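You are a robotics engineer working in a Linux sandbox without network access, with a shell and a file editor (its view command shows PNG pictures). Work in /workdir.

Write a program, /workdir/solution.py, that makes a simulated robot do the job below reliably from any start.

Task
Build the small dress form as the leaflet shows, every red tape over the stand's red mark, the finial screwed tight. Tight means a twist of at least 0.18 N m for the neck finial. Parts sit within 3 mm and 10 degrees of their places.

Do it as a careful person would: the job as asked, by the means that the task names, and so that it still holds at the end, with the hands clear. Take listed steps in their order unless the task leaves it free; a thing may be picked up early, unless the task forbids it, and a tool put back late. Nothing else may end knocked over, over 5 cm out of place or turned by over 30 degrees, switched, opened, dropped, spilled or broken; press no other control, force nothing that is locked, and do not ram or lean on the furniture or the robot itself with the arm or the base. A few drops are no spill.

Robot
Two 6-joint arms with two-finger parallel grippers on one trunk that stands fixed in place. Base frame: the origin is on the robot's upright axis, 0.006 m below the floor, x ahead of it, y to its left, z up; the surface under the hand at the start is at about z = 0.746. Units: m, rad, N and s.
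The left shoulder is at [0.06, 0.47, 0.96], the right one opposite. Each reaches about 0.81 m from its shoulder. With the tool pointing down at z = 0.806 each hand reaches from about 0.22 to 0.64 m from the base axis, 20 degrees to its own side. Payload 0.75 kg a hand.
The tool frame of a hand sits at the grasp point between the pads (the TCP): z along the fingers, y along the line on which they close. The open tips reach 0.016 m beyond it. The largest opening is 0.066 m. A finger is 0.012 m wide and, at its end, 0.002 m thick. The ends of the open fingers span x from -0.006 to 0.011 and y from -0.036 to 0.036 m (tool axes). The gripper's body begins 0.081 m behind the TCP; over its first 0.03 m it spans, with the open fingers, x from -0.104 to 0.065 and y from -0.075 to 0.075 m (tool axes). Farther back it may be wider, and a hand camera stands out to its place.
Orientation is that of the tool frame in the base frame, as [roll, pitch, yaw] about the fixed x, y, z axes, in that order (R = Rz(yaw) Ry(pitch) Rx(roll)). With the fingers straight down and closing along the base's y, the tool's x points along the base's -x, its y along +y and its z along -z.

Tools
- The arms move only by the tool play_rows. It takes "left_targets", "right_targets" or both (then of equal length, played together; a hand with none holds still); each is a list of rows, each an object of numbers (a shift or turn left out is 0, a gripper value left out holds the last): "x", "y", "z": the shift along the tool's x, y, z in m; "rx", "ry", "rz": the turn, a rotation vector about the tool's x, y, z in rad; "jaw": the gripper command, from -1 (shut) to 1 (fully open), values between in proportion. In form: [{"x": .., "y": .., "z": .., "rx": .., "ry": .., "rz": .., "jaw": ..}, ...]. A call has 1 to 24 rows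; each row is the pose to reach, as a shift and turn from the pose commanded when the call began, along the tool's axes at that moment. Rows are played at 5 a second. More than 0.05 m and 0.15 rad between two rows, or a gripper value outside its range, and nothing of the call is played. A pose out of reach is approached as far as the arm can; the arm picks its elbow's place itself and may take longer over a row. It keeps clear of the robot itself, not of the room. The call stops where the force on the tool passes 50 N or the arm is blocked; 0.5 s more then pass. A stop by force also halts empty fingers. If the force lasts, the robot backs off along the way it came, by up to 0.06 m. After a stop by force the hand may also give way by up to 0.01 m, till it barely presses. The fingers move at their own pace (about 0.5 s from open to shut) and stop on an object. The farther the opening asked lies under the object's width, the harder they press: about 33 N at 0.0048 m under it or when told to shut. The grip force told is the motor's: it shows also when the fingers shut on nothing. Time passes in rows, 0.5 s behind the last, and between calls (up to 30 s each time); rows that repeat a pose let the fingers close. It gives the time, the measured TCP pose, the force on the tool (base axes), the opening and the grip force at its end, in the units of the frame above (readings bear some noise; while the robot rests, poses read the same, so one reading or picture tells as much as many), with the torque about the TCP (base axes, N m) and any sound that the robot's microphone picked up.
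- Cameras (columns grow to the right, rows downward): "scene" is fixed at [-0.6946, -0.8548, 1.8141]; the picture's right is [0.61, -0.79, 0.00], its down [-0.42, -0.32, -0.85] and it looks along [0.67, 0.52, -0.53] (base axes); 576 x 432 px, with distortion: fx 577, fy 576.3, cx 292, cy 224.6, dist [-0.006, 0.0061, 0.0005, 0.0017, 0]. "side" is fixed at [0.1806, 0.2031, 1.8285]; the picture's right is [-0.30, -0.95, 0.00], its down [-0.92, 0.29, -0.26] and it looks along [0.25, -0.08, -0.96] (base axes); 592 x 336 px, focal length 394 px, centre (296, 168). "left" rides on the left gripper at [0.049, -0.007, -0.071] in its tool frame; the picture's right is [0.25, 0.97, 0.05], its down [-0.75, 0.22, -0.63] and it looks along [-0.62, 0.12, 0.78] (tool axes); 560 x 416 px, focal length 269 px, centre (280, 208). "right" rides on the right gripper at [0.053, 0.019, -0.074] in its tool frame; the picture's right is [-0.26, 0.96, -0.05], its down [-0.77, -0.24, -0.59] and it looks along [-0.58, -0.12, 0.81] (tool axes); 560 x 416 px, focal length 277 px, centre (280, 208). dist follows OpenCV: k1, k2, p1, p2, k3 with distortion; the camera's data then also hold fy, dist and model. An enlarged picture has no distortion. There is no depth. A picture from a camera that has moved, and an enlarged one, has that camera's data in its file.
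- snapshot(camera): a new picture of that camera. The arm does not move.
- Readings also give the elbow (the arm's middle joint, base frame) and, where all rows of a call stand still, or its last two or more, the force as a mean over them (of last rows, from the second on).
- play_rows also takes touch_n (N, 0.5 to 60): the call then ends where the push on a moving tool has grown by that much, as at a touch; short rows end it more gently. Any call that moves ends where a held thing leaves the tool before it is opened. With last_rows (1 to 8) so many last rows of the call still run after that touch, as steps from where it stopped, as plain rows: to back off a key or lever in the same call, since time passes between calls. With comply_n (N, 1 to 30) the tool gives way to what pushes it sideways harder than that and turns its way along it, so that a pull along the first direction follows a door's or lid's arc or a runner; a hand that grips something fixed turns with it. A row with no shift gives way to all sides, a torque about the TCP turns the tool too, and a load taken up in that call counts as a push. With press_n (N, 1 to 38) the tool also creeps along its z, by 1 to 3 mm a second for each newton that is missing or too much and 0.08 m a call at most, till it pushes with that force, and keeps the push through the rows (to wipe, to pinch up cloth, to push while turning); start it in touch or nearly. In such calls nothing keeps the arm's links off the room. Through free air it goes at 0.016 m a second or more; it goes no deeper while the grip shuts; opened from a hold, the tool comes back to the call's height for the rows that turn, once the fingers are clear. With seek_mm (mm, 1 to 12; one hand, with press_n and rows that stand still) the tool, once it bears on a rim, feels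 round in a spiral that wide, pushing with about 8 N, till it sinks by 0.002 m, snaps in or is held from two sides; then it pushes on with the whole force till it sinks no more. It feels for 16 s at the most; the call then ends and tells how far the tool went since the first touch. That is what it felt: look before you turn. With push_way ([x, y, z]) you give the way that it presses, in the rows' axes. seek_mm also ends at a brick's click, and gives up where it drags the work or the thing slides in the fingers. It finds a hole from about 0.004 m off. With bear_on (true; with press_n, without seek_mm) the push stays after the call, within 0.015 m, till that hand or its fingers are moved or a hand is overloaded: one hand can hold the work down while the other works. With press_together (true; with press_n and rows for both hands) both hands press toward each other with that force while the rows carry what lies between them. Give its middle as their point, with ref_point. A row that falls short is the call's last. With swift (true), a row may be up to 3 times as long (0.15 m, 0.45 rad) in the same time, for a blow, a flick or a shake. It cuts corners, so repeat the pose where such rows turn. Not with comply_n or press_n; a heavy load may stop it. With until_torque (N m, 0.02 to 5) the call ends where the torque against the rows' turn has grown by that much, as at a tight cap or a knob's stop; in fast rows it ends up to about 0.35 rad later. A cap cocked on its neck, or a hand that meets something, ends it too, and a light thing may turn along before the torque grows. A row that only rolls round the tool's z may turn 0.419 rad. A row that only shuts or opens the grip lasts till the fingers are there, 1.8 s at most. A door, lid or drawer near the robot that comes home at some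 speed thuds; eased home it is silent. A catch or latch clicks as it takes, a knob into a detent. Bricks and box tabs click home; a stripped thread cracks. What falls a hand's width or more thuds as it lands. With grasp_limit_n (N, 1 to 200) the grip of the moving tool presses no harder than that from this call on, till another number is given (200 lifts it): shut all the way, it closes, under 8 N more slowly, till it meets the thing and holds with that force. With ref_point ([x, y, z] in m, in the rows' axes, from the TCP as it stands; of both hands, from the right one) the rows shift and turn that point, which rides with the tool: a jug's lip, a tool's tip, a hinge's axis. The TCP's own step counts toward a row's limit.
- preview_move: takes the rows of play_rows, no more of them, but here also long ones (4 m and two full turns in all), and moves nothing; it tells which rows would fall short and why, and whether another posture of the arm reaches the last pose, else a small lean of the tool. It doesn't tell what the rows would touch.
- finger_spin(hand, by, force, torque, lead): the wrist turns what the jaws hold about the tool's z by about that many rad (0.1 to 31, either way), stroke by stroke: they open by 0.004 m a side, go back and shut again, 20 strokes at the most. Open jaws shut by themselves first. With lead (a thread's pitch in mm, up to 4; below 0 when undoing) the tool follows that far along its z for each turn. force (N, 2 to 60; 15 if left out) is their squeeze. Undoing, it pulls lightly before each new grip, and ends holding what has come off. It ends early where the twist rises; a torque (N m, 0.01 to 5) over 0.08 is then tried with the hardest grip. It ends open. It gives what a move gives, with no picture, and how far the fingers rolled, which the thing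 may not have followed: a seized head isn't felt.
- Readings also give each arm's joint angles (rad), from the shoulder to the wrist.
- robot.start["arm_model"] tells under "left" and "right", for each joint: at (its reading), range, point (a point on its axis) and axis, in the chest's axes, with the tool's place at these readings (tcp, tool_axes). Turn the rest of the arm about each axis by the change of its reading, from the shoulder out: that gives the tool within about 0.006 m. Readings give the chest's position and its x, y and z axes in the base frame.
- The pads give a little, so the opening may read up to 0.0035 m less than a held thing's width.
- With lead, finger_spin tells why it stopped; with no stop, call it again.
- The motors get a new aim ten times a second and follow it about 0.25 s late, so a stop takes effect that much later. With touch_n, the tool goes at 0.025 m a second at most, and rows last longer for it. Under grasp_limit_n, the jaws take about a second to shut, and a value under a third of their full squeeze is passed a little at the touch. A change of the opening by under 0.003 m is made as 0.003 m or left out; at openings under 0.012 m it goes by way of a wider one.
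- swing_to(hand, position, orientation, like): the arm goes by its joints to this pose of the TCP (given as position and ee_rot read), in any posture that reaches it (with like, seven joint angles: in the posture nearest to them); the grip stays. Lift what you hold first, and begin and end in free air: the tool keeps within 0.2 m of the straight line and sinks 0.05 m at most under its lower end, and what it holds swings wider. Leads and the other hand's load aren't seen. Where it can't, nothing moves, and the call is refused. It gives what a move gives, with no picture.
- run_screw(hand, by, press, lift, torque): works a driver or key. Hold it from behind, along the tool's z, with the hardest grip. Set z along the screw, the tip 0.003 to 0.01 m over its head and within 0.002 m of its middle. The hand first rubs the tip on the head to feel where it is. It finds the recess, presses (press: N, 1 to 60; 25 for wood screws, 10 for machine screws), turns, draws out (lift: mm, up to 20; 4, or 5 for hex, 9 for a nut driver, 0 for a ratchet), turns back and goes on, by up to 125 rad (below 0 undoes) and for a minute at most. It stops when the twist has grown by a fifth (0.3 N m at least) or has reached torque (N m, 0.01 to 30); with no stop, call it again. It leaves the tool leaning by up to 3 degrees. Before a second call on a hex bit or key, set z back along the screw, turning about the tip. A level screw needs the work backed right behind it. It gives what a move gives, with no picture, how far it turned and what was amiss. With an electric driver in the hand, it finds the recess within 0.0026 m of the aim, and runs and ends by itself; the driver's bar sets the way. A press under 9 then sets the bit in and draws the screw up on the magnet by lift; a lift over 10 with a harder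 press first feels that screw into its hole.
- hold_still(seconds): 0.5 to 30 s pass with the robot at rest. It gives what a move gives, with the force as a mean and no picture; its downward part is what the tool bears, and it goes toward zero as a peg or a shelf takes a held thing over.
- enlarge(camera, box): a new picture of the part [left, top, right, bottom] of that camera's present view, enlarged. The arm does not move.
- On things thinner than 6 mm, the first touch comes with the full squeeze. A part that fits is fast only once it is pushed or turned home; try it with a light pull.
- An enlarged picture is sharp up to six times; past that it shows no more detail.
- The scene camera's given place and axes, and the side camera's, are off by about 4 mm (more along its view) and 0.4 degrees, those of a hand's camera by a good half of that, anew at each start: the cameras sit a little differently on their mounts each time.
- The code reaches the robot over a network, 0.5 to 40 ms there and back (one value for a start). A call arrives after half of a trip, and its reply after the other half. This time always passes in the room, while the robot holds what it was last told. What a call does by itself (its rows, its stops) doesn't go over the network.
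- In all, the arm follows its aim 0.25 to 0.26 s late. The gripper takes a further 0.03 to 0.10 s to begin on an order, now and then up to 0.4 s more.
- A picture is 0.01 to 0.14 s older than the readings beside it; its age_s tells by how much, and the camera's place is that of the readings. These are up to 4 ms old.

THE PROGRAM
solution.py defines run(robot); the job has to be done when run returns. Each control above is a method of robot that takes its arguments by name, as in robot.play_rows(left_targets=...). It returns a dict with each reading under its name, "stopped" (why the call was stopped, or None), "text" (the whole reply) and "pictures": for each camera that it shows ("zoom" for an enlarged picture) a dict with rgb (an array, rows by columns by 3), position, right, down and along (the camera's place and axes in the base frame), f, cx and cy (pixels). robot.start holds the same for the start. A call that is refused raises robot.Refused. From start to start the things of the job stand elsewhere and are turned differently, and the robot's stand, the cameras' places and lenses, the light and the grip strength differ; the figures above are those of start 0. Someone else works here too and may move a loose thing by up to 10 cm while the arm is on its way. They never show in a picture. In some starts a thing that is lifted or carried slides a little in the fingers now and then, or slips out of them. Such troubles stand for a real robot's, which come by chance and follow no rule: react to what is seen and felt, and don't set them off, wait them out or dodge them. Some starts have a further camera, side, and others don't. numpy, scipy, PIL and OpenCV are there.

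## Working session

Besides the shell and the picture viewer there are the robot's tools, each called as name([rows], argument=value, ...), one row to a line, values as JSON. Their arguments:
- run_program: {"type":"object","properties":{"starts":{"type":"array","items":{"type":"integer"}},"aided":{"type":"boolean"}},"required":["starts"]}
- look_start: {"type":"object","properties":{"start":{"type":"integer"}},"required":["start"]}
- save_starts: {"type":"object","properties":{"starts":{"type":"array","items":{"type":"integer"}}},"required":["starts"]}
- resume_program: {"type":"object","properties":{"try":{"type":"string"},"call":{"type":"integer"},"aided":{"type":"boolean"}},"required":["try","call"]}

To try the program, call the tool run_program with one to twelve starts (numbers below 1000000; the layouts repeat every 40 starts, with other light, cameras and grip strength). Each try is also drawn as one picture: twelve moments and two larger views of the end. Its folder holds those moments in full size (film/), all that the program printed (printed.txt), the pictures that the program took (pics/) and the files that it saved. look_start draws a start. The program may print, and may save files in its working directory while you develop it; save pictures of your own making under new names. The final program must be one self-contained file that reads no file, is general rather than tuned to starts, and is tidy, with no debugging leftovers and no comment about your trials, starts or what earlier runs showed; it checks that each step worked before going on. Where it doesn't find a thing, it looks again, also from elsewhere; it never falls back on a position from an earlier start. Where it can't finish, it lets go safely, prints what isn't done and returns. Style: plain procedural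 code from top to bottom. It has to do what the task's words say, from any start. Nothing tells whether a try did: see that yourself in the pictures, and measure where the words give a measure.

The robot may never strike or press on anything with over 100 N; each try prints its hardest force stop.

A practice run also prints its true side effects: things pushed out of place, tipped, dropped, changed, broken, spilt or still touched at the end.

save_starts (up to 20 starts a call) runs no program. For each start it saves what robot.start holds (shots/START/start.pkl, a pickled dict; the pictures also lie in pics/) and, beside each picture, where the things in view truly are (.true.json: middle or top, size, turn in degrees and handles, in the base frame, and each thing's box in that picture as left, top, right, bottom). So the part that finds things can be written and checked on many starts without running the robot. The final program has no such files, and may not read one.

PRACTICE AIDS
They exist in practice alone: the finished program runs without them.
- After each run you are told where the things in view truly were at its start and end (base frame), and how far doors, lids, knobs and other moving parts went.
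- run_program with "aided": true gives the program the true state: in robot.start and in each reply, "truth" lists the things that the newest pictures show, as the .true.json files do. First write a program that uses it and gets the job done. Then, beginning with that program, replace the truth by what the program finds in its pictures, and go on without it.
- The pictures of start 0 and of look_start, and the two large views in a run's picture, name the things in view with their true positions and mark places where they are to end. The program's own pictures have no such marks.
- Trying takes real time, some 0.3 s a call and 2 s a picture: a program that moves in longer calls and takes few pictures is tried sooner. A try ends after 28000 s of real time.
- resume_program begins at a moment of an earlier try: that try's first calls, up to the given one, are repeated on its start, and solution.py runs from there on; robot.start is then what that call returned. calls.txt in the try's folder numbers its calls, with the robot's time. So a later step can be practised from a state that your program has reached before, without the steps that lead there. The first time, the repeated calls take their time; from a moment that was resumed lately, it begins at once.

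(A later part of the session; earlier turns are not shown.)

```bash
cd /workdir && cat src/40_edges.py src/45_table.py src/50_calib.py src/55_map.py
```

```text
# ---------------------------------------------------------------- fitting a shape to a picture

def build_mesh(shape):
    """Rings of points round the part's axis, and the edges between its facets with both facets' normals."""
    rows = np.array([r + r[1:] * 2 if len(r) == 2 else r for r in shape["rows"]], float) / 1000
    angle = np.arange(72) * np.pi / 36
    c, s = np.cos(angle), np.sin(angle)
    rings = []
    for k, (z, a, front, back) in enumerate(rows):
        n = 200 if k in shape.get("square", ()) else shape.get("power", 2)
        r = (abs(c) ** n + abs(s) ** n) ** (-1 / n)
        rings.append(np.c_[a * r * c, np.where(s < 0, front, back) * r * s, np.full(72, z)])
    V = np.array(rings)
    W = np.roll(V, -1, 1)
    cap = np.tile(UP, (1, 72, 1))
    N = np.concatenate([-cap, unit(np.cross(W[1:] - V[:-1], V[1:] - W[:-1])), cap])
    pairs = ((V, V[:-1]), (W, V[1:]), (N[:-1], np.roll(N[1:-1], 1, 1)), (N[1:], N[1:-1]))
    edges = [np.concatenate([a.reshape(-1, 3), b.reshape(-1, 3)]) for a, b in pairs]
    return dict(shape, rows=rows, V=V, N=N, edges=edges, height=rows[-1, 0], radius=rows[:, 1].max(),
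                marks=surface_marks(shape, V, N))


def on_wall(V, N, z, column):
    """Points and normals of the side wall at heights z, in the given columns of the mesh."""
    levels = V[:, 0, 2]
    k = np.clip(np.searchsorted(levels, z) - 1, 0, len(levels) - 2)
    t = ((z - levels[k]) / (levels[k + 1] - levels[k]))[:, None]
    return V[k, column] * (1 - t) + V[k + 1, column] * t, unit(N[k + 1, column] + N[k + 1, column - 1])


def along_polygon(corners, steps):
    corners = np.array(corners, float)
    side = np.roll(corners, -1, 0) - corners
    t = np.linspace(0.2, 0.8, steps)[None, :, None]
    return (corners[:, None] + t * side[:, None]).reshape(-1, 3), np.repeat(unit(side), steps, 0)


def surface_marks(shape, V, N):
    """Lines drawn on a part, as rows of: point, direction, two normals that must face the camera, kind."""
    marks = []
    top, columns = V[-1, 0, 2], np.arange(0, 72, 2)

    def add(points, directions, first, second, kind):
        first, second = np.broadcast_to(first, points.shape), np.broadcast_to(second, points.shape)
        marks.append(np.c_[points, unit(directions), first, second, np.full(len(points), kind)])

    for level, z, way in ((-1, top, 1), (0, 0.0, -1)):
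        if "hole" in shape:
            ring, h = V[level], shape["hole"] / 1000
            add(ring[columns], way * (ring[columns + 1] - ring[columns - 1]), way * UP, N[level - way, columns], RIM)
            add(*along_polygon([(h, h, z), (-h, h, z), (-h, -h, z), (h, -h, z)][::way], 6), way * UP, way * UP, HOLE)
        if "bore" in shape:
            out = unit(V[0, ::3] * [1, 1, 0])
            add(out * shape["bore"] / 1000 + z * UP, way * np.cross(UP, out), way * UP, way * UP, HOLE)
    if "band" in shape:
        points, normals = on_wall(V, N, np.full(36, shape["band"] / 1000), columns)
        sideways = unit(np.cross(UP, normals))
        add(points + BAND_PROUD * normals, sideways, normals, unit(np.cross(sideways, V[-1, columns] - points)), BAND)
    if "hole" in shape:
        points, normals = on_wall(V, N, np.linspace(0.1, 0.92, 12) * top, np.full(12, 54))
        add(points + TAPE_PROUD * normals, np.cross(normals, [1, 0, 0]), normals, N[-2, 54], TAPE)
    if "diamond" in shape:
        add(*along_polygon(np.array(shape["diamond"]) / 1000, 5), UP, UP, DIAMOND)
    return np.concatenate(marks) if marks else np.zeros((0, 13))


def project(view, points):
    """Pixels and depths of points given in the base frame."""
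    local = (np.asarray(points) - view["T"][:3, 3]) @ view["T"][:3, :3]
    return local[..., :2] / np.maximum(local[..., 2:], 0.005) * view["f"] + view["c"], local[..., 2]


def inside(view, uv, border=0):
    h, w = view["rgb"].shape[:2]
    return (uv[..., 0] >= border) & (uv[..., 1] >= border) & (uv[..., 0] <= w - 1 - border) & (uv[..., 1] <= h - 1 - border)


def lookup(image, uv):
    h, w = image.shape[:2]
    return image[np.clip(np.rint(uv[..., 1]), 0, h - 1).astype(int), np.clip(np.rint(uv[..., 0]), 0, w - 1).astype(int)]


def fill_hull(mask, uv):
    if len(uv) > 2:
        cv2.fillConvexPoly(mask, cv2.convexHull((np.clip(uv, -2e4, 2e4) * 8).astype(np.int32)), 1, shift=3)


def silhouette(view, name, T, scale):
    uv, depth = project(view, carry(T, MESH[name]["V"] * scale))
    mask = np.zeros(view["rgb"].shape[:2], np.uint8)
    for k in range(len(uv) - 1):
        fill_hull(mask, uv[k:k + 2][depth[k:k + 2] > 0.005])
    return mask


def expected_edges(view, name, T, scale):
    """Points of the part where the picture should show an edge or a line, with their normals in the picture."""
    mesh = MESH[name]
    eye = carry(inverse(T), view["T"][:3, 3]) / scale
    A, B, first, second = mesh["edges"]
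    d1, d2 = ((eye - A) * first).sum(1), ((eye - A) * second).sum(1)
    k = np.flatnonzero(d1 * d2 < 0)
    length = np.r_[0, np.cumsum(norm(unit(A[k] - eye) - unit(B[k] - eye)))]
    where = np.interp(np.linspace(0.002, 0.998, mesh.get("samples", 110)) * length[-1], length, np.arange(len(length)))
    k = k[where.astype(int)]
    points = A[k] + (where % 1)[:, None] * (B[k] - A[k])
    normals = first[k] * abs(d2[k, None]) + second[k] * abs(d1[k, None])
    marks = mesh["marks"]
    ray = unit(eye - marks[:, :3])
    facing = np.minimum((ray * marks[:, 6:9]).sum(1), (ray * marks[:, 9:12]).sum(1)) > 0.22
    kinds = np.r_[np.full(len(points), OUTLINE), marks[facing, 12]].astype(int)
    points = np.r_[points, marks[facing, :3]]
    normals = np.r_[normals, np.cross(marks[facing, 3:6], ray[facing])]
    normals = unit((normals @ T[:3, :3].T @ view["T"][:3, :3])[:, :2])
    uv, depth = project(view, carry(T, points * scale))
    outer = (kinds != OUTLINE) | (lookup(silhouette(view, name, T, scale), uv + 2 * normals) == 0) | ~inside(view, uv, 3)
    return [a[outer & (depth > 0.015)] for a in (points, uv, normals, kinds)]


def visible(view, uv):
    return inside(view, uv, 3) & ~lookup(view["hidden"], uv)


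def find_edges(view, uv, normals, kinds, reach):
    """For each expected edge: how far along its normal the picture shows it, and how clearly."""
    pitch = max(0.5, reach / 14)
    t = np.arange(-20, 21) * pitch
    profile = 0
    for side in (-1.2, 0, 1.2):
        at = (uv + side * normals[:, ::-1] * [1, -1])[:, None] + t[None, :, None] * normals[:, None]
        profile = profile + cv2.remap(view["rgb"], at.astype(np.float32), None, cv2.INTER_LINEAR, borderMode=cv2.BORDER_REPLICATE) / 3
    blur = max(1.0, 0.9 / pitch)
    level = ndimage.gaussian_filter1d(profile, 3 * blur, axis=1) + 25
    slope = ndimage.gaussian_filter1d(profile, blur, axis=1, order=1) * 3 * blur
    rise = slope / level
    brighter, redder, bluer = rise.mean(2), rise[..., 0] - rise[..., 1], rise[..., 2] - rise[..., 1]
    wide = max(blur, view["px_per_mm"] * 0.6 / pitch)
    dip = (ndimage.gaussian_filter1d(profile, wide, axis=1, order=2) / level).mean(2) * 2 * wide ** 2
    wide = max(blur, view["px_per_mm"] * 1.5 / pitch)
    red = (profile[..., 0] - profile[..., 1]) / (profile[..., 0] + profile[..., 1] + 30)
    streak = -ndimage.gaussian_filter1d(red, wide, axis=1, order=2, mode="nearest") * 2 * wide ** 2 * (wide < 7)
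    outline = np.sqrt((0.3 * brighter) ** 2 + np.minimum(redder, 0.3 * redder) ** 2 * 4 + (0.5 * bluer) ** 2)
    strength = np.choose(kinds[:, None], [outline, bluer - redder, 0.5 * brighter, dip, streak, -0.5 * redder])
    peak = (strength >= np.roll(strength, 1, 1)) & (strength >= np.roll(strength, -1, 1)) & (abs(t) <= reach)
    merit = np.sqrt(np.clip(strength, 0, 0.5)) * np.exp(-0.7 * (t / reach) ** 2) * peak
    rows, best = np.arange(len(uv)), np.clip(merit.argmax(1), 3, len(t) - 4)
    clear = np.where(merit[rows, best] > 0, strength[rows, best], 0)
    sharp = np.where(np.isin(kinds, (BAND, TAPE))[:, None], strength, norm(slope))
    best = best + np.stack([sharp[rows, best + d] for d in (-1, 0, 1)]).argmax(0) - 1
    a, b, c = (sharp[rows, best + d] for d in (-1, 0, 1))
    offset = t[best] + pitch * np.clip(0.5 * (a - c) / np.minimum(a - 2 * b + c, -1e-9), -1, 1)
    return offset, np.clip((clear - 0.04) / 0.08, 0, 1)


def edge_jacobian(view, T, points, normals):
    """Pixels that each edge moves along its normal for a twist of the part."""
    R = view["T"][:3, :3]
    local = (points - view["T"][:3, 3]) @ R
    pull = np.c_[normals, -(normals * local[:, :2]).sum(1) / local[:, 2]] * (view["f"] / local[:, 2:]) @ R.T
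    return np.c_[pull, np.cross(points - T[:3, 3], pull)]


def fit_shape(view, name, start, scale, spread, reach_mm):
    """Moves the part from `start` till its edges lie on the picture's. spread: how far it may go, as a twist."""
    T = start
    middle = carry(T, UP * min(MESH[name]["height"] / 2, 0.025))
    view["px_per_mm"] = view["f"] / max(project(view, middle)[1], 0.03) / 1000
    fine = max(0.5, 0.12 * view["px_per_mm"])
    reach = max(reach_mm * view["px_per_mm"], 5 * fine)
    prior = np.diag(1 / np.array(spread, float) ** 2)
    reaches = [reach * 0.6 ** k for k in range(12) if reach * 0.6 ** k > 5 * fine]
    for reach in reaches[:1] + reaches + [5 * fine] * 2:
        edges = expected_edges(view, name, T, scale)
        shown = visible(view, edges[1])
        if shown.sum() < 15:
            return None
        points, uv, normals, kinds = (a[shown] for a in edges)
        offset, clear = find_edges(view, uv, normals, kinds, reach)
        target, sigma = (uv * normals).sum(1) + offset, max(reach / 4, fine)
        for softness in (3, 1.5, 1):
            placed = carry(T, points * scale)
            miss = target - (project(view, placed)[0] * normals).sum(1)
            J = edge_jacobian(view, T, placed, normals)
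            weight = clear / (1 + (miss / (sigma * softness)) ** 2) ** 2 / (2 * sigma) ** 2
            info = J.T @ (J * weight[:, None])
            T = nudged(T, np.linalg.solve(info + prior, J.T @ (weight * miss) - prior @ twist_between(start, T)))
    match = clear * np.exp(-0.5 * (miss / (1.8 * fine)) ** 2)
    by_kind = {k: match[kinds == k].mean() for k in set(kinds) if (kinds == k).sum() >= 4}
    return dict(name=name, T=T, info=info, score=match[kinds != TAPE].mean(), by_kind=by_kind, share=shown.mean(), scale=scale,
                edges=(points, normals, target, kinds, match))


def edge_responses(view, shrink, border):
    """For eight directions: how clearly the shrunk picture shows an edge across that direction."""
    small = cv2.resize(view["rgb"], None, fx=1 / shrink, fy=1 / shrink, interpolation=cv2.INTER_AREA)
    light = np.log(cv2.GaussianBlur(small, (0, 0), 0.6) + 25) @ np.float32([[0.12, 1, 0], [0.12, -1, -0.5], [0.12, 0, 0.5]])
    slope = cv2.Sobel(light, cv2.CV_32F, 1, 0) + 1j * cv2.Sobel(light, cv2.CV_32F, 0, 1)
    doubled = (slope ** 2).sum(2)
    clear = np.clip((np.sqrt(abs(doubled)) - 0.06) / 0.2, 0, 1)
    hidden = cv2.resize(view["hidden"].astype(np.uint8), small.shape[1::-1]) > 0
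    maps = []
    for k in range(8):
        match = (clear * np.cos(np.angle(doubled) / 2 - k * np.pi / 8) ** 8).astype(np.float32)
        match = 0.3 * match + 0.7 * cv2.dilate(match, cv2.getStructuringElement(cv2.MORPH_CROSS, (3, 3)))
        maps.append(np.pad(np.where(hidden, 0.35, match), border, constant_values=0.35))
    return np.array(maps, np.float32)


def search_shapes(view, guesses, scale, radius, zooms=(1.0,)):
    """Slides each guess (name, pose) over the picture by up to `radius`. Gives (score, name, pose), the best first."""
    eye, distance = view["T"][:3, 3], project(view, guesses[0][1][:3, 3])[1]
    cell = max(0.0009, min(MESH[name]["radius"] for name, _ in guesses) / 30)
    shrink = max(1.0, cell * view["f"] / distance)
    reach = int(radius * view["f"] / distance / shrink) + 1
    maps = edge_responses(view, shrink, 2 * reach + 1)
    windows = np.lib.stride_tricks.sliding_window_view(maps, (2 * reach + 1,) * 2, axis=(1, 2))
    results = []
    for name, T in guesses:
        _, uv, normals, kinds = expected_edges(view, name, T, scale)
        uv, normals = uv[kinds != TAPE], normals[kinds != TAPE]
        way = np.rint(np.arctan2(normals[:, 1], normals[:, 0]) * 8 / np.pi).astype(int) % 8
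        middle = carry(T, UP * min(MESH[name]["height"] / 2, 0.02))
        centre, depth = project(view, middle)
        best = (0, name, T)
        for zoom in zooms if len(uv) > 15 else ():
            at = np.rint((centre + (uv - centre) * zoom + 0.5) / shrink - 0.5).astype(int) + reach + 1
            at = np.clip(at, 0, np.array(windows.shape[2:0:-1]) - 1)
            _, score, _, where = cv2.minMaxLoc(windows[way, at[:, 1], at[:, 0]].mean(0))
            if score > best[0]:
                ray = np.r_[(centre + (np.array(where) - reach) * shrink - view["c"]) / view["f"], 1]
                best = (score, name, shifted(T, eye + view["T"][:3, :3] @ ray * depth / zoom - middle))
        results.append(best)
    return sorted(results, key=lambda r: -r[0])

# ---------------------------------------------------------------- telling things from the table

def finger_mask(view, tool, opening):
    mask = np.zeros(view["rgb"].shape[:2], np.uint8)
    for side in (-1, 1):
        uv, depth = project(view, carry(tool, (FINGER + [0, opening / 2, 0]) * [1, side, 1]))
        for k in range(len(FINGER) - 1):
            fill_hull(mask, uv[k:k + 2].reshape(-1, 2))
    return cv2.distanceTransform(1 - mask, cv2.DIST_L2, 3) < 0.03 * view["f"]


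def on_level(view, uv, z):
    """Where the rays through these pixels meet the height z; far off for rays that don't."""
    ray = np.concatenate([(uv - view["c"]) / view["f"], np.ones(uv.shape[:-1] + (1,))], -1) @ view["T"][:3, :3].T
    return view["T"][:3, 3] + ray * (z - view["T"][2, 3]) / np.minimum(ray[..., 2:], -1e-3)


def pixel_grid(view):
    return np.indices(view["rgb"].shape[:2])[::-1].transpose(1, 2, 0)


def tint(view):
    """Redness and blueness against green, which shadows leave nearly as they are."""
    light = np.log(cv2.GaussianBlur(view["rgb"], (0, 0), 1.0) + 8)
    return light[..., ::2] - light[..., 1:2]


def common_tints(tints):
    count = np.histogram2d(*tints.T, 120, [(-1.2, 1.2)] * 2)[0]
    count = ndimage.gaussian_filter(count, 1.2)
    peaks = np.argwhere((count == ndimage.maximum_filter(count, 5)) & (count > 0.15 * count.max()))
    return sorted(((peaks + 0.5) * 0.02 - 1.2).tolist(), key=lambda t: t[0] + 0.3 * t[1])


def table_tint(views, table_z):
    """The greenest of the colours that are common in the work space."""
    tints = []
    for view in views:
        at = on_level(view, pixel_grid(view), table_z)
        near = (norm((at[..., :2] - [0.4, 0]) / [0.2, 0.38]) < 1) & ~view["hidden"] & (view["rgb"][..., 1] > 55)
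        tints.append(tint(view)[near])
    return np.array(common_tints(np.concatenate(tints))[0])


def like_tint(view, colour):
    """Mask of the pixels that show a bare top of about this tint."""
    tints, green = tint(view), cv2.GaussianBlur(view["rgb"][..., 1], (0, 0), 1.0)
    usable = ~view["hidden"] & (view["rgb"][..., 0] < 245)
    for width in (0.09, 0.06):
        near = (norm(tints - colour) < width) & usable & (green > 55)
        if near.sum() < 1500:
            return np.zeros(green.shape, bool)
        colour = np.median(tints[near], 0)
    shade = green / np.median(green[near])
    mask = (norm((tints - colour) / [0.07, 0.1]) < 1) & (shade > 0.35) & (shade < 1.6) & usable
    labels, _ = ndimage.label(ndimage.binary_opening(mask))
    return (labels > 0) & (np.bincount(labels.ravel())[labels] > 400)


def blobs(view, bare, table_z):
    """Patches of a part's size with much bare table round them, the largest first."""
    depth = cv2.distanceTransform(np.pad(~bare & ~view["hidden"], 1).astype(np.uint8), cv2.DIST_L2, 5)[1:-1, 1:-1]
    smooth = cv2.GaussianBlur(depth, (0, 0), 3)
    peaks = np.argwhere((smooth == ndimage.maximum_filter(smooth, 7)) & (depth > 4))[:, ::-1]
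    angles = np.arange(24) * np.pi / 12
    circle = np.c_[np.cos(angles), np.sin(angles)]
    found = []
    for uv in sorted(peaks, key=lambda uv: -lookup(depth, uv)):
        place = on_level(view, uv, table_z + 0.016)
        pixel, size = project(view, place)[1] / view["f"], lookup(depth, uv)
        ring = uv + circle * (1.45 * size + 3)
        free = lookup(bare, ring)
        if 0.008 < size * pixel < 0.08 and pixel < 0.0022 and free.mean() > 0.4 and all(norm(uv - b["uv"]) > b["size"] for b in found):
            shade = np.median(lookup(view["rgb"], uv + circle * size * 0.55)[:, 1]) / np.median(lookup(view["rgb"], ring[free])[:, 1])
            found.append(dict(uv=uv, size=size, place=place, radius=size * pixel, shade=shade))
    return found

# ---------------------------------------------------------------- calibrating the arms on what they see

def camera_pose(job, hand, q):
    """Where the hand's camera truly is when the joints read q."""
    return true_pose(job, hand, q) @ nudged(job["mount"][hand], job["model"][MOUNT[hand]])


def sighting_from(view, fit):
    """A fit as a pose in the camera's frame, for a part of scale 1, with the matrix that weighs its errors."""
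    local = inverse(view["T"]) @ fit["T"]
    turn = np.kron(np.eye(2), view["T"][:3, :3])
    doubt = np.linalg.inv(turn.T @ fit["info"] @ turn + np.diag([1e2] * 3 + [1.0] * 3))
    doubt[:3, :3] += np.eye(3) * (0.0001 + 0.0004 * norm(local[:3, 3])) ** 2 + np.outer(local[:3, 3], local[:3, 3]) * 0.006 ** 2
    doubt[3:, 3:] += np.eye(3) * 0.01 ** 2 + np.outer(local[:3, 2], local[:3, 2])
    return dict(hand=view["hand"], q=view["q"], name=fit["name"], local=pose(local[:3, :3], local[:3, 3] / fit["scale"]),
                weigh=np.linalg.inv(np.linalg.cholesky(doubt)), score=fit["score"], misfit=0.0)


def sighted_pose(job, sighting):
    local = sighting["local"]
    return camera_pose(job, sighting["hand"], sighting["q"]) @ pose(local[:3, :3], local[:3, 3] * job["model"][SCALE])


def calibrate(job):
    """Adjusts the model till all sightings of a part that stayed put agree on one upright place on the table."""
    sightings = job["sightings"]
    spots = sorted({s["spot"] for s in sightings})
    places = np.array([np.median([sighted_pose(job, s)[:2, 3] for s in sightings if s["spot"] == spot], 0) for spot in spots])
    size = len(PRIOR) + places.size
    for lenience in (3, 3) if job["calibrated"] else (200, 100, 50, 25, 12, 6, 4, 3, 3):
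        info = np.diag(np.r_[1 / PRIOR_SPREAD ** 2, np.ones(places.size)])
        pull = np.r_[(PRIOR - job["model"]) / PRIOR_SPREAD ** 2, np.zeros(places.size)]
        for s in sightings:
            hand, k = s["hand"], spots.index(s["spot"])
            q = s["q"] + job["model"][OFFSETS[hand]]
            camera, T, tool = camera_pose(job, hand, s["q"]), sighted_pose(job, s), forward(hand, q)[:3, :3]
            lever = T[:3, 3] - camera[:3, 3]
            J = np.zeros((6, size))
            J[:, OFFSETS[hand]] = jacobian(hand, q, T[:3, 3])
            J[:, MOUNT[hand]] = np.block([[tool, -cross_matrix(lever) @ tool], [0 * tool, tool]])
            J[:, FOOT[hand]] = np.block([[np.eye(3), -cross_matrix(T[:3, 3] - SHOULDER[hand])], [0 * tool, np.eye(3)]])
            J[:3, SCALE] = lever / job["model"][SCALE]
            J[[0, 1, 2], [len(PRIOR) + 2 * k, len(PRIOR) + 2 * k + 1, TABLE]] = -1
            weigh = s["weigh"] @ np.kron(np.eye(2), camera[:3, :3].T)
            miss = weigh @ np.r_[T[:3, 3] - np.r_[places[k], job["model"][TABLE]], np.cross(UP, T[:3, 2])]
            s["misfit"], J = norm(miss), weigh @ J
            trust = 1 / (1 + (s["misfit"] / lenience) ** 2) ** 1.5
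            info += trust * J.T @ J
            pull -= trust * J.T @ miss
        step = np.linalg.solve(info, pull)
        job["model"] = job["model"] + step[:len(PRIOR)]
        places = places + step[len(PRIOR):].reshape(places.shape)
    job["doubt"] = np.linalg.inv(info)[:len(PRIOR), :len(PRIOR)]

# ---------------------------------------------------------------- what is in the way

def cell_centres():
    return MAP_CORNER + CELL * np.indices(MAP_CELLS[:2]).transpose(1, 2, 0)


def sample_map(grid, points):
    return ndimage.map_coordinates(grid, np.moveaxis((points[..., :2] - MAP_CORNER) / CELL, -1, 0), order=1, mode="nearest")


def shows(view, mask, points):
    uv, depth = project(view, points)
    return (depth > 0.02) & inside(view, uv) & lookup(mask, uv)


def table_axes(bare):
    """Unit vectors toward the table's back and along it, from the run of its borders."""
    smooth = ndimage.gaussian_filter(ndimage.binary_fill_holes(bare).astype(float), 3)
    slope = (ndimage.sobel(smooth, 0) + 1j * ndimage.sobel(smooth, 1)) * (cell_centres()[..., 0] > DECK_FRONT + 0.08)
    angles = np.radians(np.arange(-45, 45))
    angle = max(angles, key=lambda a: (abs(slope) * np.exp(12 * (np.cos(4 * (np.angle(slope) - a)) - 1))).sum())
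    return rot_z(angle)[:2, :2].T


def build_map(job):
    """Takes for free only the space through which a camera has seen a bare top, and keeps the distance to the rest."""
    z, xy = job["model"][TABLE], cell_centres()
    views = [dict(view, T=camera_pose(job, view["hand"], view["q"])) for view in job["views"]]
    ground = np.dstack([xy, np.full(xy.shape[:2], z)])
    bare = np.any([shows(view, view["bare"], ground) for view in views], 0)
    for x, y, radius, _ in posts(job):
        bare |= norm(xy - [x, y]) < radius + 0.012
    labels, _ = ndimage.label(ndimage.binary_opening(ndimage.binary_closing(bare, np.ones((3, 3))), iterations=2))
    bare = labels == 1 + np.bincount(labels.ravel())[1:].argmax()
    back, along = table_axes(bare)
    depth, width = xy @ back, xy @ along
    before, behind = depth < depth[bare].min() + 0.025, depth > depth[bare].max() + 0.01
    beside = ~before & ~behind & (width < width[bare].min() + 0.02) & (width > width[bare].min() - 0.4)
    clear = bare | before
    for view in views:
        zone = (sample_map(beside * 1.0, on_level(view, pixel_grid(view), z)) > 0.5) & ~view["hidden"] & (view["rgb"][..., 1] > 80)
        if zone.sum() > 8000:
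            view["bare"] = view["bare"] | like_tint(view, common_tints(tint(view)[zone & ~view["bare"]])[0]) & zone
            clear |= shows(view, view["bare"], ground) & beside
    clear = ndimage.binary_closing(clear, np.ones((3, 3))) | (xy[..., 0] < DECK_FRONT + 0.03)
    heights = CELL * np.arange(MAP_CELLS[2])
    solid = ~clear[..., None] & (heights < TALLEST_THING)
    cells = np.argwhere(solid)
    points = np.r_[MAP_CORNER, z] + CELL * cells
    solid[tuple(cells[np.any([shows(view, view["bare"], points) for view in views], 0)].T)] = False
    labels, _ = ndimage.label(solid)
    solid &= np.isin(labels, labels[..., 0])
    solid |= behind[..., None] | (xy[..., :1] < DECK_FRONT) & (z + heights < DECK_TOP)
    for hand in HANDS:
        solid |= (norm(xy - SHOULDER[hand][:2]) < 0.065)[..., None] & (z + heights < SHOULDER[hand][2] + 0.03)
    job["room"] = (ndimage.distance_transform_edt(~solid) - ndimage.distance_transform_edt(solid) - 0.5 + solid) * CELL
    job["table"] = ndimage.distance_transform_edt(bare & (xy[..., 0] > DECK_FRONT)) * CELL


def part_balls(job, name):
    """Balls that cover a part, in its own frame."""
    mesh = MESH[name]
    across = mesh["rows"][:, 2:].max()
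    spread = max(mesh["radius"] - across, 0)
    balls = [(x, 0, z * mesh["height"], across + 0.002) for x in {-spread, spread} for z in (0.25, 0.75)]
    return np.array(balls) * job["model"][SCALE]


def posts(job, skip=()):
    """Upright cylinders (x, y, radius, top) that cover the stand and the parts that are not in a hand."""
    scale, found = job["model"][SCALE], []
    for name, T in job["places"].items():
        if name in skip:
            continue
        top = carry(T, MESH[name]["V"] * scale)[..., 2].max()
        if name == "stand":
            found += [(*T[:2, 3], MESH[name]["radius"] * scale, T[2, 3] + 0.01), (*T[:2, 3], 0.006, top)]
        else:
            found += [(*carry(T, ball[:3])[:2], ball[3] - 0.002, top) for ball in part_balls(job, name)]
    return np.unique(np.round(found, 4).reshape(-1, 4), axis=0)


def arm_balls(job, hand, q, jaws, load=None):
    """Centres and radii of balls that cover the arm, with its load (a part's name and its pose in the tool) last."""
    T, elbow, wrist, _ = links(hand, q + job["model"][OFFSETS[hand]])
    finger = FINGER_BALLS + [0, jaws / 2, 0, 0]
    balls = np.r_[HAND_BALLS, finger, finger * [1, -1, 1, 1]]
    if load:
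        held = part_balls(job, load[0])
        balls = np.r_[balls, np.c_[carry(load[1], held[:, :3]), held[:, 3]]]
    steps = np.linspace(0.15, 1, 7)[:, None]
    centres = np.concatenate([wrist[..., None, :] * (1 - steps) + elbow[..., None, :] * steps,
                              balls[:, :3] @ np.swapaxes(T[..., :3, :3], -1, -2) + T[..., None, :3, 3]], -2)
    return carry(foot_error(job, hand), centres), np.r_[np.full(len(steps), LINK_RADIUS), balls[:, 3]]


def gaps(job, centres, skip=()):
    """Distance from each point to the nearest thing, the table's top left aside."""
    cells = np.moveaxis((centres - np.r_[MAP_CORNER, job["model"][TABLE]]) / CELL, -1, 0)
    gap = ndimage.map_coordinates(job["room"], cells, order=1, mode="nearest")
    for x, y, radius, top in posts(job, skip):
        out, above = np.hypot(centres[..., 0] - x, centres[..., 1] - y) - radius, centres[..., 2] - top
        gap = np.minimum(gap, np.where((out > 0) & (above > 0), np.hypot(out, above), np.maximum(out, above)))
    return gap
```

```bash
cd /workdir && cat dev/shapes0.py dev/vis0.py dev/common.py dev/rec.py dev/cal.py dev/map.py dev/st.py; python3 -c "
import pickle
s=pickle.load(open('dev/shapes.pkl','rb'))
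import numpy as np
for k,v in s.items(): print(k,{a:(np.round(np.array(b,dtype=object).tolist(),2).tolist() if a!='rows' else [tuple(round(float(x),2) for x in r) for r in b]) for a,b in v.items()})
"
```

```text
UP = np.array([0.0, 0.0, 1.0])
OUTLINE, RIM, HOLE, BAND, TAPE, DIAMOND = range(6)
BAND_PROUD, TAPE_PROUD = 0.0002, 0.0006
def lf(H,zs,a,f,b,n):
    from scipy.interpolate import PchipInterpolator as P
    return [(z,float(P(zs,a)(z)),float(P(zs,f)(z)),float(P(zs,b)(z))) for z in (np.linspace(0,H,n) if np.isscalar(n) else n)]
SHAPES = {
 'stand':dict(rows=[(0,60),(7,60),(8,58),(15,20),(18,18),(18.01,4.5),(233,4.5),(239,3),(239.01,3),(248.5,3),(250,1.8)],square=(5,6,7),samples=260,diamond=[(0,-54,9.5),(7,-43,11.3),(0,-31,13.5),(-7,-43,11.3)]),
 'column':dict(rows=[(0,16),(9,16),(14,11),(31,11),(36,16),(45,16)],bore=6.5),
 'hip':dict(rows=lf(45,[0,20,45],[38,41,36],[24,25.5,23.5],[25,27,24.5],7),power=2.3,hole=4.7,band=20),
 'waist':dict(rows=lf(41,[0,26,41],[36,29,31],[23.5,19.5,21],[24.5,19.5,20.5],8),power=2.3,hole=4.7,band=26),
 'bust':dict(rows=lf(38,[0,18,38],[31,36,37],[21,28,23],[20.5,22,23],8),power=2.3,hole=4.7,band=18),
 'shoulder':dict(rows=lf(33,[0,17,22,27,33],[37,40,37,28,15],[23,19.5,18,16,13.5],[23,20.5,19,16,13.5],[0,6,12,16,19,22,25,29,33]),power=2.3,hole=4.7),
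 'neck':dict(rows=lf(19,[0,6,19],[15,13,12.5],[13.5,12,11.5],[13.5,12,11.5],[0,3,7,13,19]),power=2.3,hole=4.7,band=4),
 'finial':dict(rows=[(0,12.5),(15,12.5),(17,11),(19.5,4),(23.5,7),(28,2)]),
}
exec(''.join(open('/workdir/'+f).read() for f in ('src/00_head.py','src/10_const.py','dev/shapes0.py','src/20_geom.py','src/30_arm.py','src/40_edges.py','src/45_table.py','src/50_calib.py')))
from common import *
from mont import mont
np.set_printoptions(linewidth=200,suppress=True,precision=2)
NAMES=['stand','column','hip','waist','bust','shoulder','neck','finial']; SHORT=dict(zip(PARTS,NAMES)); LONG=dict(zip(NAMES,PARTS))
SHAPES.update(pickle.load(open('/workdir/dev/shapes.pkl','rb')))
MESH={n:build_mesh(s) for n,s in SHAPES.items()}
NOM=np.array([[120,120,250],[32,32,45],[82,53.5,45],[72.2,48.6,41],[74,51.9,38],[80,46.7,33],[30,27.55,19],[25.1,25.1,28]])/1000
def true_scale(s):
    T=truth(s%40); S=np.array([T[n]['size'] for n in PARTS]); return (S*NOM).sum()/(NOM**2).sum()
def mkview(p):
    R=Rotation.from_matrix(np.c_[p['right'],p['down'],p['along']]).as_matrix()
    return dict(T=pose(R,p['position']),f=p['f'],c=np.array([p['cx'],p['cy']])-0.5,rgb=p['rgb'].astype(np.float32),hidden=np.zeros(p['rgb'].shape[:2],bool))
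def draw(view,fit,size=300,text=''):
    P,N,tg,K,M=fit['edges']; uv=project(view,carry(fit['T'],P*fit['scale']))[0]
    c=(uv.min(0)+uv.max(0))/2; h=(uv.max(0)-uv.min(0)).max()*0.6; k=size/(2*h)
    im=cv2.warpAffine(view['rgb'].astype(np.uint8)[:,:,::-1],np.array([[k,0,size/2-k*c[0]],[0,k,size/2-k*c[1]]]),(size,size),flags=cv2.INTER_CUBIC)
    for u,m in zip((uv-c)*k+size/2,M): cv2.circle(im,tuple((u*16).astype(int)),18,(255,0,0) if m>0.5 else (0,0,255),-1,cv2.LINE_AA,4)
    cv2.putText(im,'%s %s %.2f'%(text,fit['name'],fit['score']),(2,12),0,0.42,(0,255,255))
    return im

def TT(at,h): return pose(Rotation.from_euler('xyz',at[h+'_ee_rot']).as_matrix(),at[h+'_position'])
def hview(p):
    v=mkview(p); v['hidden']=finger_mask(v,TT(p['at'],p['cam']),p['at'][p['cam']+'_opening']); return v
import json,glob,pickle,numpy as np
def truth(s):
    T={}
    for f in glob.glob(f'/workdir/shots/{s}/pics/*.true.json'):
        for t in json.load(open(f))['things']: T[t['name']]=t
    return T
def start(s): return pickle.load(open(f'/workdir/shots/{s}/start.pkl','rb'))
PARTS=['dress form stand','turned column','hip block','waist block','bust block','shoulder block','neck block','neck finial']
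def pics(run):
    out=[]
    for e in pickle.load(open(f'/workdir/runs/{run}/log.pkl','rb')):
        if e['kind'] in('snap','zoom'):
            p=list(e['r']['pictures'].values())[0]; p.update(what=e.get('what'),cam=e['cam'],at=e['at']); out.append(p)
    return out
from vis0 import *
import sys,time
ims=[]; out={}
def turns(n): return [0] if n in('column','finial') else np.arange(6)*np.pi/12 if n=='neck' else np.arange(24)*np.pi/12
for s in map(int,sys.argv[1:]):
    P=pickle.load(open(f'../runs/014_start{s}/pics.pkl','rb')); T=truth(s); t=time.time(); out[s]=[]
    for p in P:
        b=p['what']
        if b=='survey': continue
        v=hview(p); big=b['radius']>0.02; names=[]
        names=(['stand','hip','waist','bust','shoulder'] if b['radius']>0.017 else [])+(['neck','column','finial'] if b['radius']<0.025 else [])
        R=search_shapes(v,[(n,pose(rot_z(a),b['place']-UP*0.016)) for n in names for a in turns(n)],1.0,0.012+0.6*b['radius'],(.86,.91,.955,1,1.05,1.1,1.16))
        F=[fit_shape(v,n,X,1.0,[.02,.02,.02,.06,.06,.3],2.5) for _,n,X in R[:5]]; F=sorted([f for f in F if f],key=lambda f:-f['score'])
        if not F: continue
        f=F[0]; tn=min(NAMES,key=lambda n:norm(np.array(T[LONG[n]]['centre'][:2])-b['place'][:2])); d=norm(np.array(T[LONG[tn]]['centre'][:2])-b['place'][:2])
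        if d>0.07: tn='none'
        out[s].append((p,f,tn))
        if tn!=f['name'] or f['score']<0.6: ims.append(draw(v,f,200,'%s %.2f'%(tn[:4],R[0][0])))
    print(s,time.time()-t,' '.join('%s%s:%.2f'%(f['name'][:3],'' if tn==f['name'] else '!',f['score']) for _,f,tn in out[s]))
pickle.dump(out,open('rec.pkl','wb')); mont(ims[:48],8,'m.png')
from vis0 import *
import time
out=pickle.load(open('rec.pkl','rb')); JOBS={}
for s,L in out.items():
    job=dict(model=PRIOR.copy(),mount={},sightings=[],calibrated=False); T=truth(s); JOBS[s]=job
    for p,f,tn in L:
        h=p['cam']; v=mkview(p); job['mount'].setdefault(h,inverse(TT(p['at'],h))@v['T']); v.update(hand=h,q=backward(h,v['T']@inverse(job['mount'][h]))); p['q']=v['q']
        if f['score']>0.7 and f['share']>(0.3 if f['name']=='stand' else 0.7): job['sightings'].append(dict(sighting_from(v,f),spot=f['name'],p=p))
    t=time.time(); calibrate(job); m=job['model']
    if __name__=='__main__':
        print(s,'t %.2f'%(time.time()-t),'scale',round(m[SCALE],4),round(true_scale(s),4),'z',round(m[TABLE],4),T[PARTS[0]]['foot_top_z'][0],'misfit',np.sort([x['misfit'] for x in job['sightings']])[[5,15,-5,-3,-2,-1]])
        for h in HANDS:
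            q=np.array([.8,.6,1.7,1.8,.7,-2.3]); J=jacobian(h,q,forward(h,q)[:3,3])
            print('  ',h,sum(x['hand']==h for x in job['sightings']),np.degrees(m[OFFSETS[h]]),m[MOUNT[h]]*1000,'sd tcp',np.sqrt(np.diag(J@job['doubt'][OFFSETS[h],OFFSETS[h]]@J.T))*1000,np.sqrt(np.diag(job['doubt'])[MOUNT[h]])[:3]*1000)
        print('  ',*[(np.median([sighted_pose(job,x)[:3,3] for x in job['sightings'] if x['name']==n],0)-(T[LONG[n]]['centre'][:2]+[m[TABLE]]))*1000 for n in NAMES if any(x['name']==n for x in job['sightings'])])
from cal import *
exec(open('../src/55_map.py').read())
ims=[]
for s,job in JOBS.items():
    P=pickle.load(open(f'../runs/014_start{s}/pics.pkl','rb')); job['views']=[]; T=truth(s)
    for h in HANDS:
        V=[hview(p) for p in P if p['what']=='survey' and p['cam']==h]; c=table_tint(V,0.742)
        for v in V: v.update(hand=h,q=backward(h,v['T']@inverse(job['mount'][h])),bare=like_tint(v,c))
        job['views']+=V
    job['places']={}
    for g in sorted(job['sightings'],key=lambda g:-g['misfit']):
        X=sighted_pose(job,g); job['places'][g['name']]=pose(rot_z(yaw_of(X)),X[:3,3])
    t=time.time(); build_map(job); print(time.time()-t)
    H=((job['room']<0)*np.arange(1,65)).max(2); im=cv2.applyColorMap((H*4-(H>0)).astype(np.uint8),cv2.COLORMAP_JET); im[job['table']>0]=(255,255,255)
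    im=cv2.resize(im,None,fx=3,fy=3,interpolation=0)
    for x,y,r,_ in posts(job): cv2.circle(im,tuple(((np.array([x,y])-MAP_CORNER)/CELL*3+1).astype(int)[::-1]),int(r/CELL*3),(0,0,0))
    ims.append(np.ascontiguousarray(im[::-1,::-1]))
mont(ims,3,'m.png',560)
from vis0 import *
out=pickle.load(open('rec.pkl','rb')); ims=[]
for s,L in out.items():
    F=[(p,f) for p,f,tn in L if f['name']=='stand' and f['score']>0.7]
    F.sort(key=lambda a:unit(a[0]['position']-a[1]['T'][:3,3])[2])
    if s in (9,19,28,36): ims.append(draw(mkview(F[0][0]),F[0][1],420))
for r in ('009_start3','009_start17','009_start23','009_start31'):
    p=[p for p in pics(r) if p['what']=='tip'][0]; H,W=p['rgb'].shape[:2]; ims.append(np.ascontiguousarray(p['rgb'][H//2-110:H//2+50,W//2-80:W//2+80,::-1]))
mont(ims,4,'m.png')
stand {'rows': [(0.0, 60.0), (7.0, 60.0), (8.0, 58.0), (15.0, 20.0), (18.0, 18.0), (18.01, 4.5), (233.0, 4.5), (239.0, 3.0), (239.01, 3.0), (248.5, 3.0), (250.0, 1.8)], 'square': [5, 6, 7], 'samples': 260, 'diamond': [[0.0, -54.0, 9.5], [7.0, -43.0, 11.3], [0.0, -31.0, 13.5], [-7.0, -43.0, 11.3]]}
column {'rows': [(0.0, 15.9), (9.97, 15.98), (14.0, 10.85), (30.77, 11.0), (34.95, 15.92), (45.0, 15.99)], 'bore': 6.18}
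hip {'rows': [(0.0, 40.0, 23.8, 22.1), (7.5, 39.84, 24.51, 25.02), (15.0, 40.86, 24.55, 27.95), (22.5, 40.94, 24.49, 29.16), (30.0, 39.87, 24.24, 28.27), (37.5, 38.02, 23.78, 26.86), (45.0, 36.17, 23.25, 25.29)], 'power': 2.29, 'hole': 4.39, 'band': 19.79}
waist {'rows': [(0.0, 36.2, 23.32, 25.4), (5.86, 33.63, 22.38, 23.42), (11.71, 30.86, 21.22, 21.18), (17.57, 28.48, 20.31, 19.45), (23.43, 27.65, 20.13, 18.58), (29.29, 27.99, 20.28, 18.73), (35.14, 28.44, 20.58, 18.9), (41.0, 29.93, 22.12, 19.5)], 'power': 2.29, 'hole': 4.41, 'band': 22.95}
bust {'rows': [(0.0, 30.04, 22.18, 19.45), (5.43, 31.52, 24.66, 20.26), (10.86, 32.52, 26.59, 21.27), (16.29, 34.15, 28.82, 21.86), (21.71, 35.05, 28.77, 22.22), (27.14, 35.46, 27.35, 22.67), (32.57, 35.9, 25.54, 22.9), (38.0, 37.12, 23.92, 23.01)], 'power': 2.29, 'hole': 4.41, 'band': 17.58}
shoulder {'rows': [(0.0, 36.84, 23.84, 22.74), (6.0, 38.97, 21.44, 22.23), (12.0, 40.02, 19.76, 21.41), (16.0, 39.6, 18.72, 20.62), (19.0, 38.96, 18.19, 19.83), (22.0, 37.68, 17.49, 18.99), (25.0, 33.74, 16.55, 17.77), (29.0, 24.96, 15.19, 15.79), (33.0, 14.91, 13.7, 13.78)], 'power': 2.29, 'hole': 4.39}
neck {'rows': [(0.0, 15.13, 13.68, 13.56), (3.0, 13.78, 13.22, 13.36), (7.0, 12.9, 12.74, 13.05), (13.0, 12.58, 12.42, 12.69), (19.0, 12.62, 12.59, 12.61)], 'power': 2.32, 'hole': 4.39, 'band': 3.87}
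finial {'rows': [(0.0, 12.4), (15.24, 12.46), (16.15, 11.97), (19.5, 4.0), (24.08, 6.97), (28.0, 3.2)]}
```

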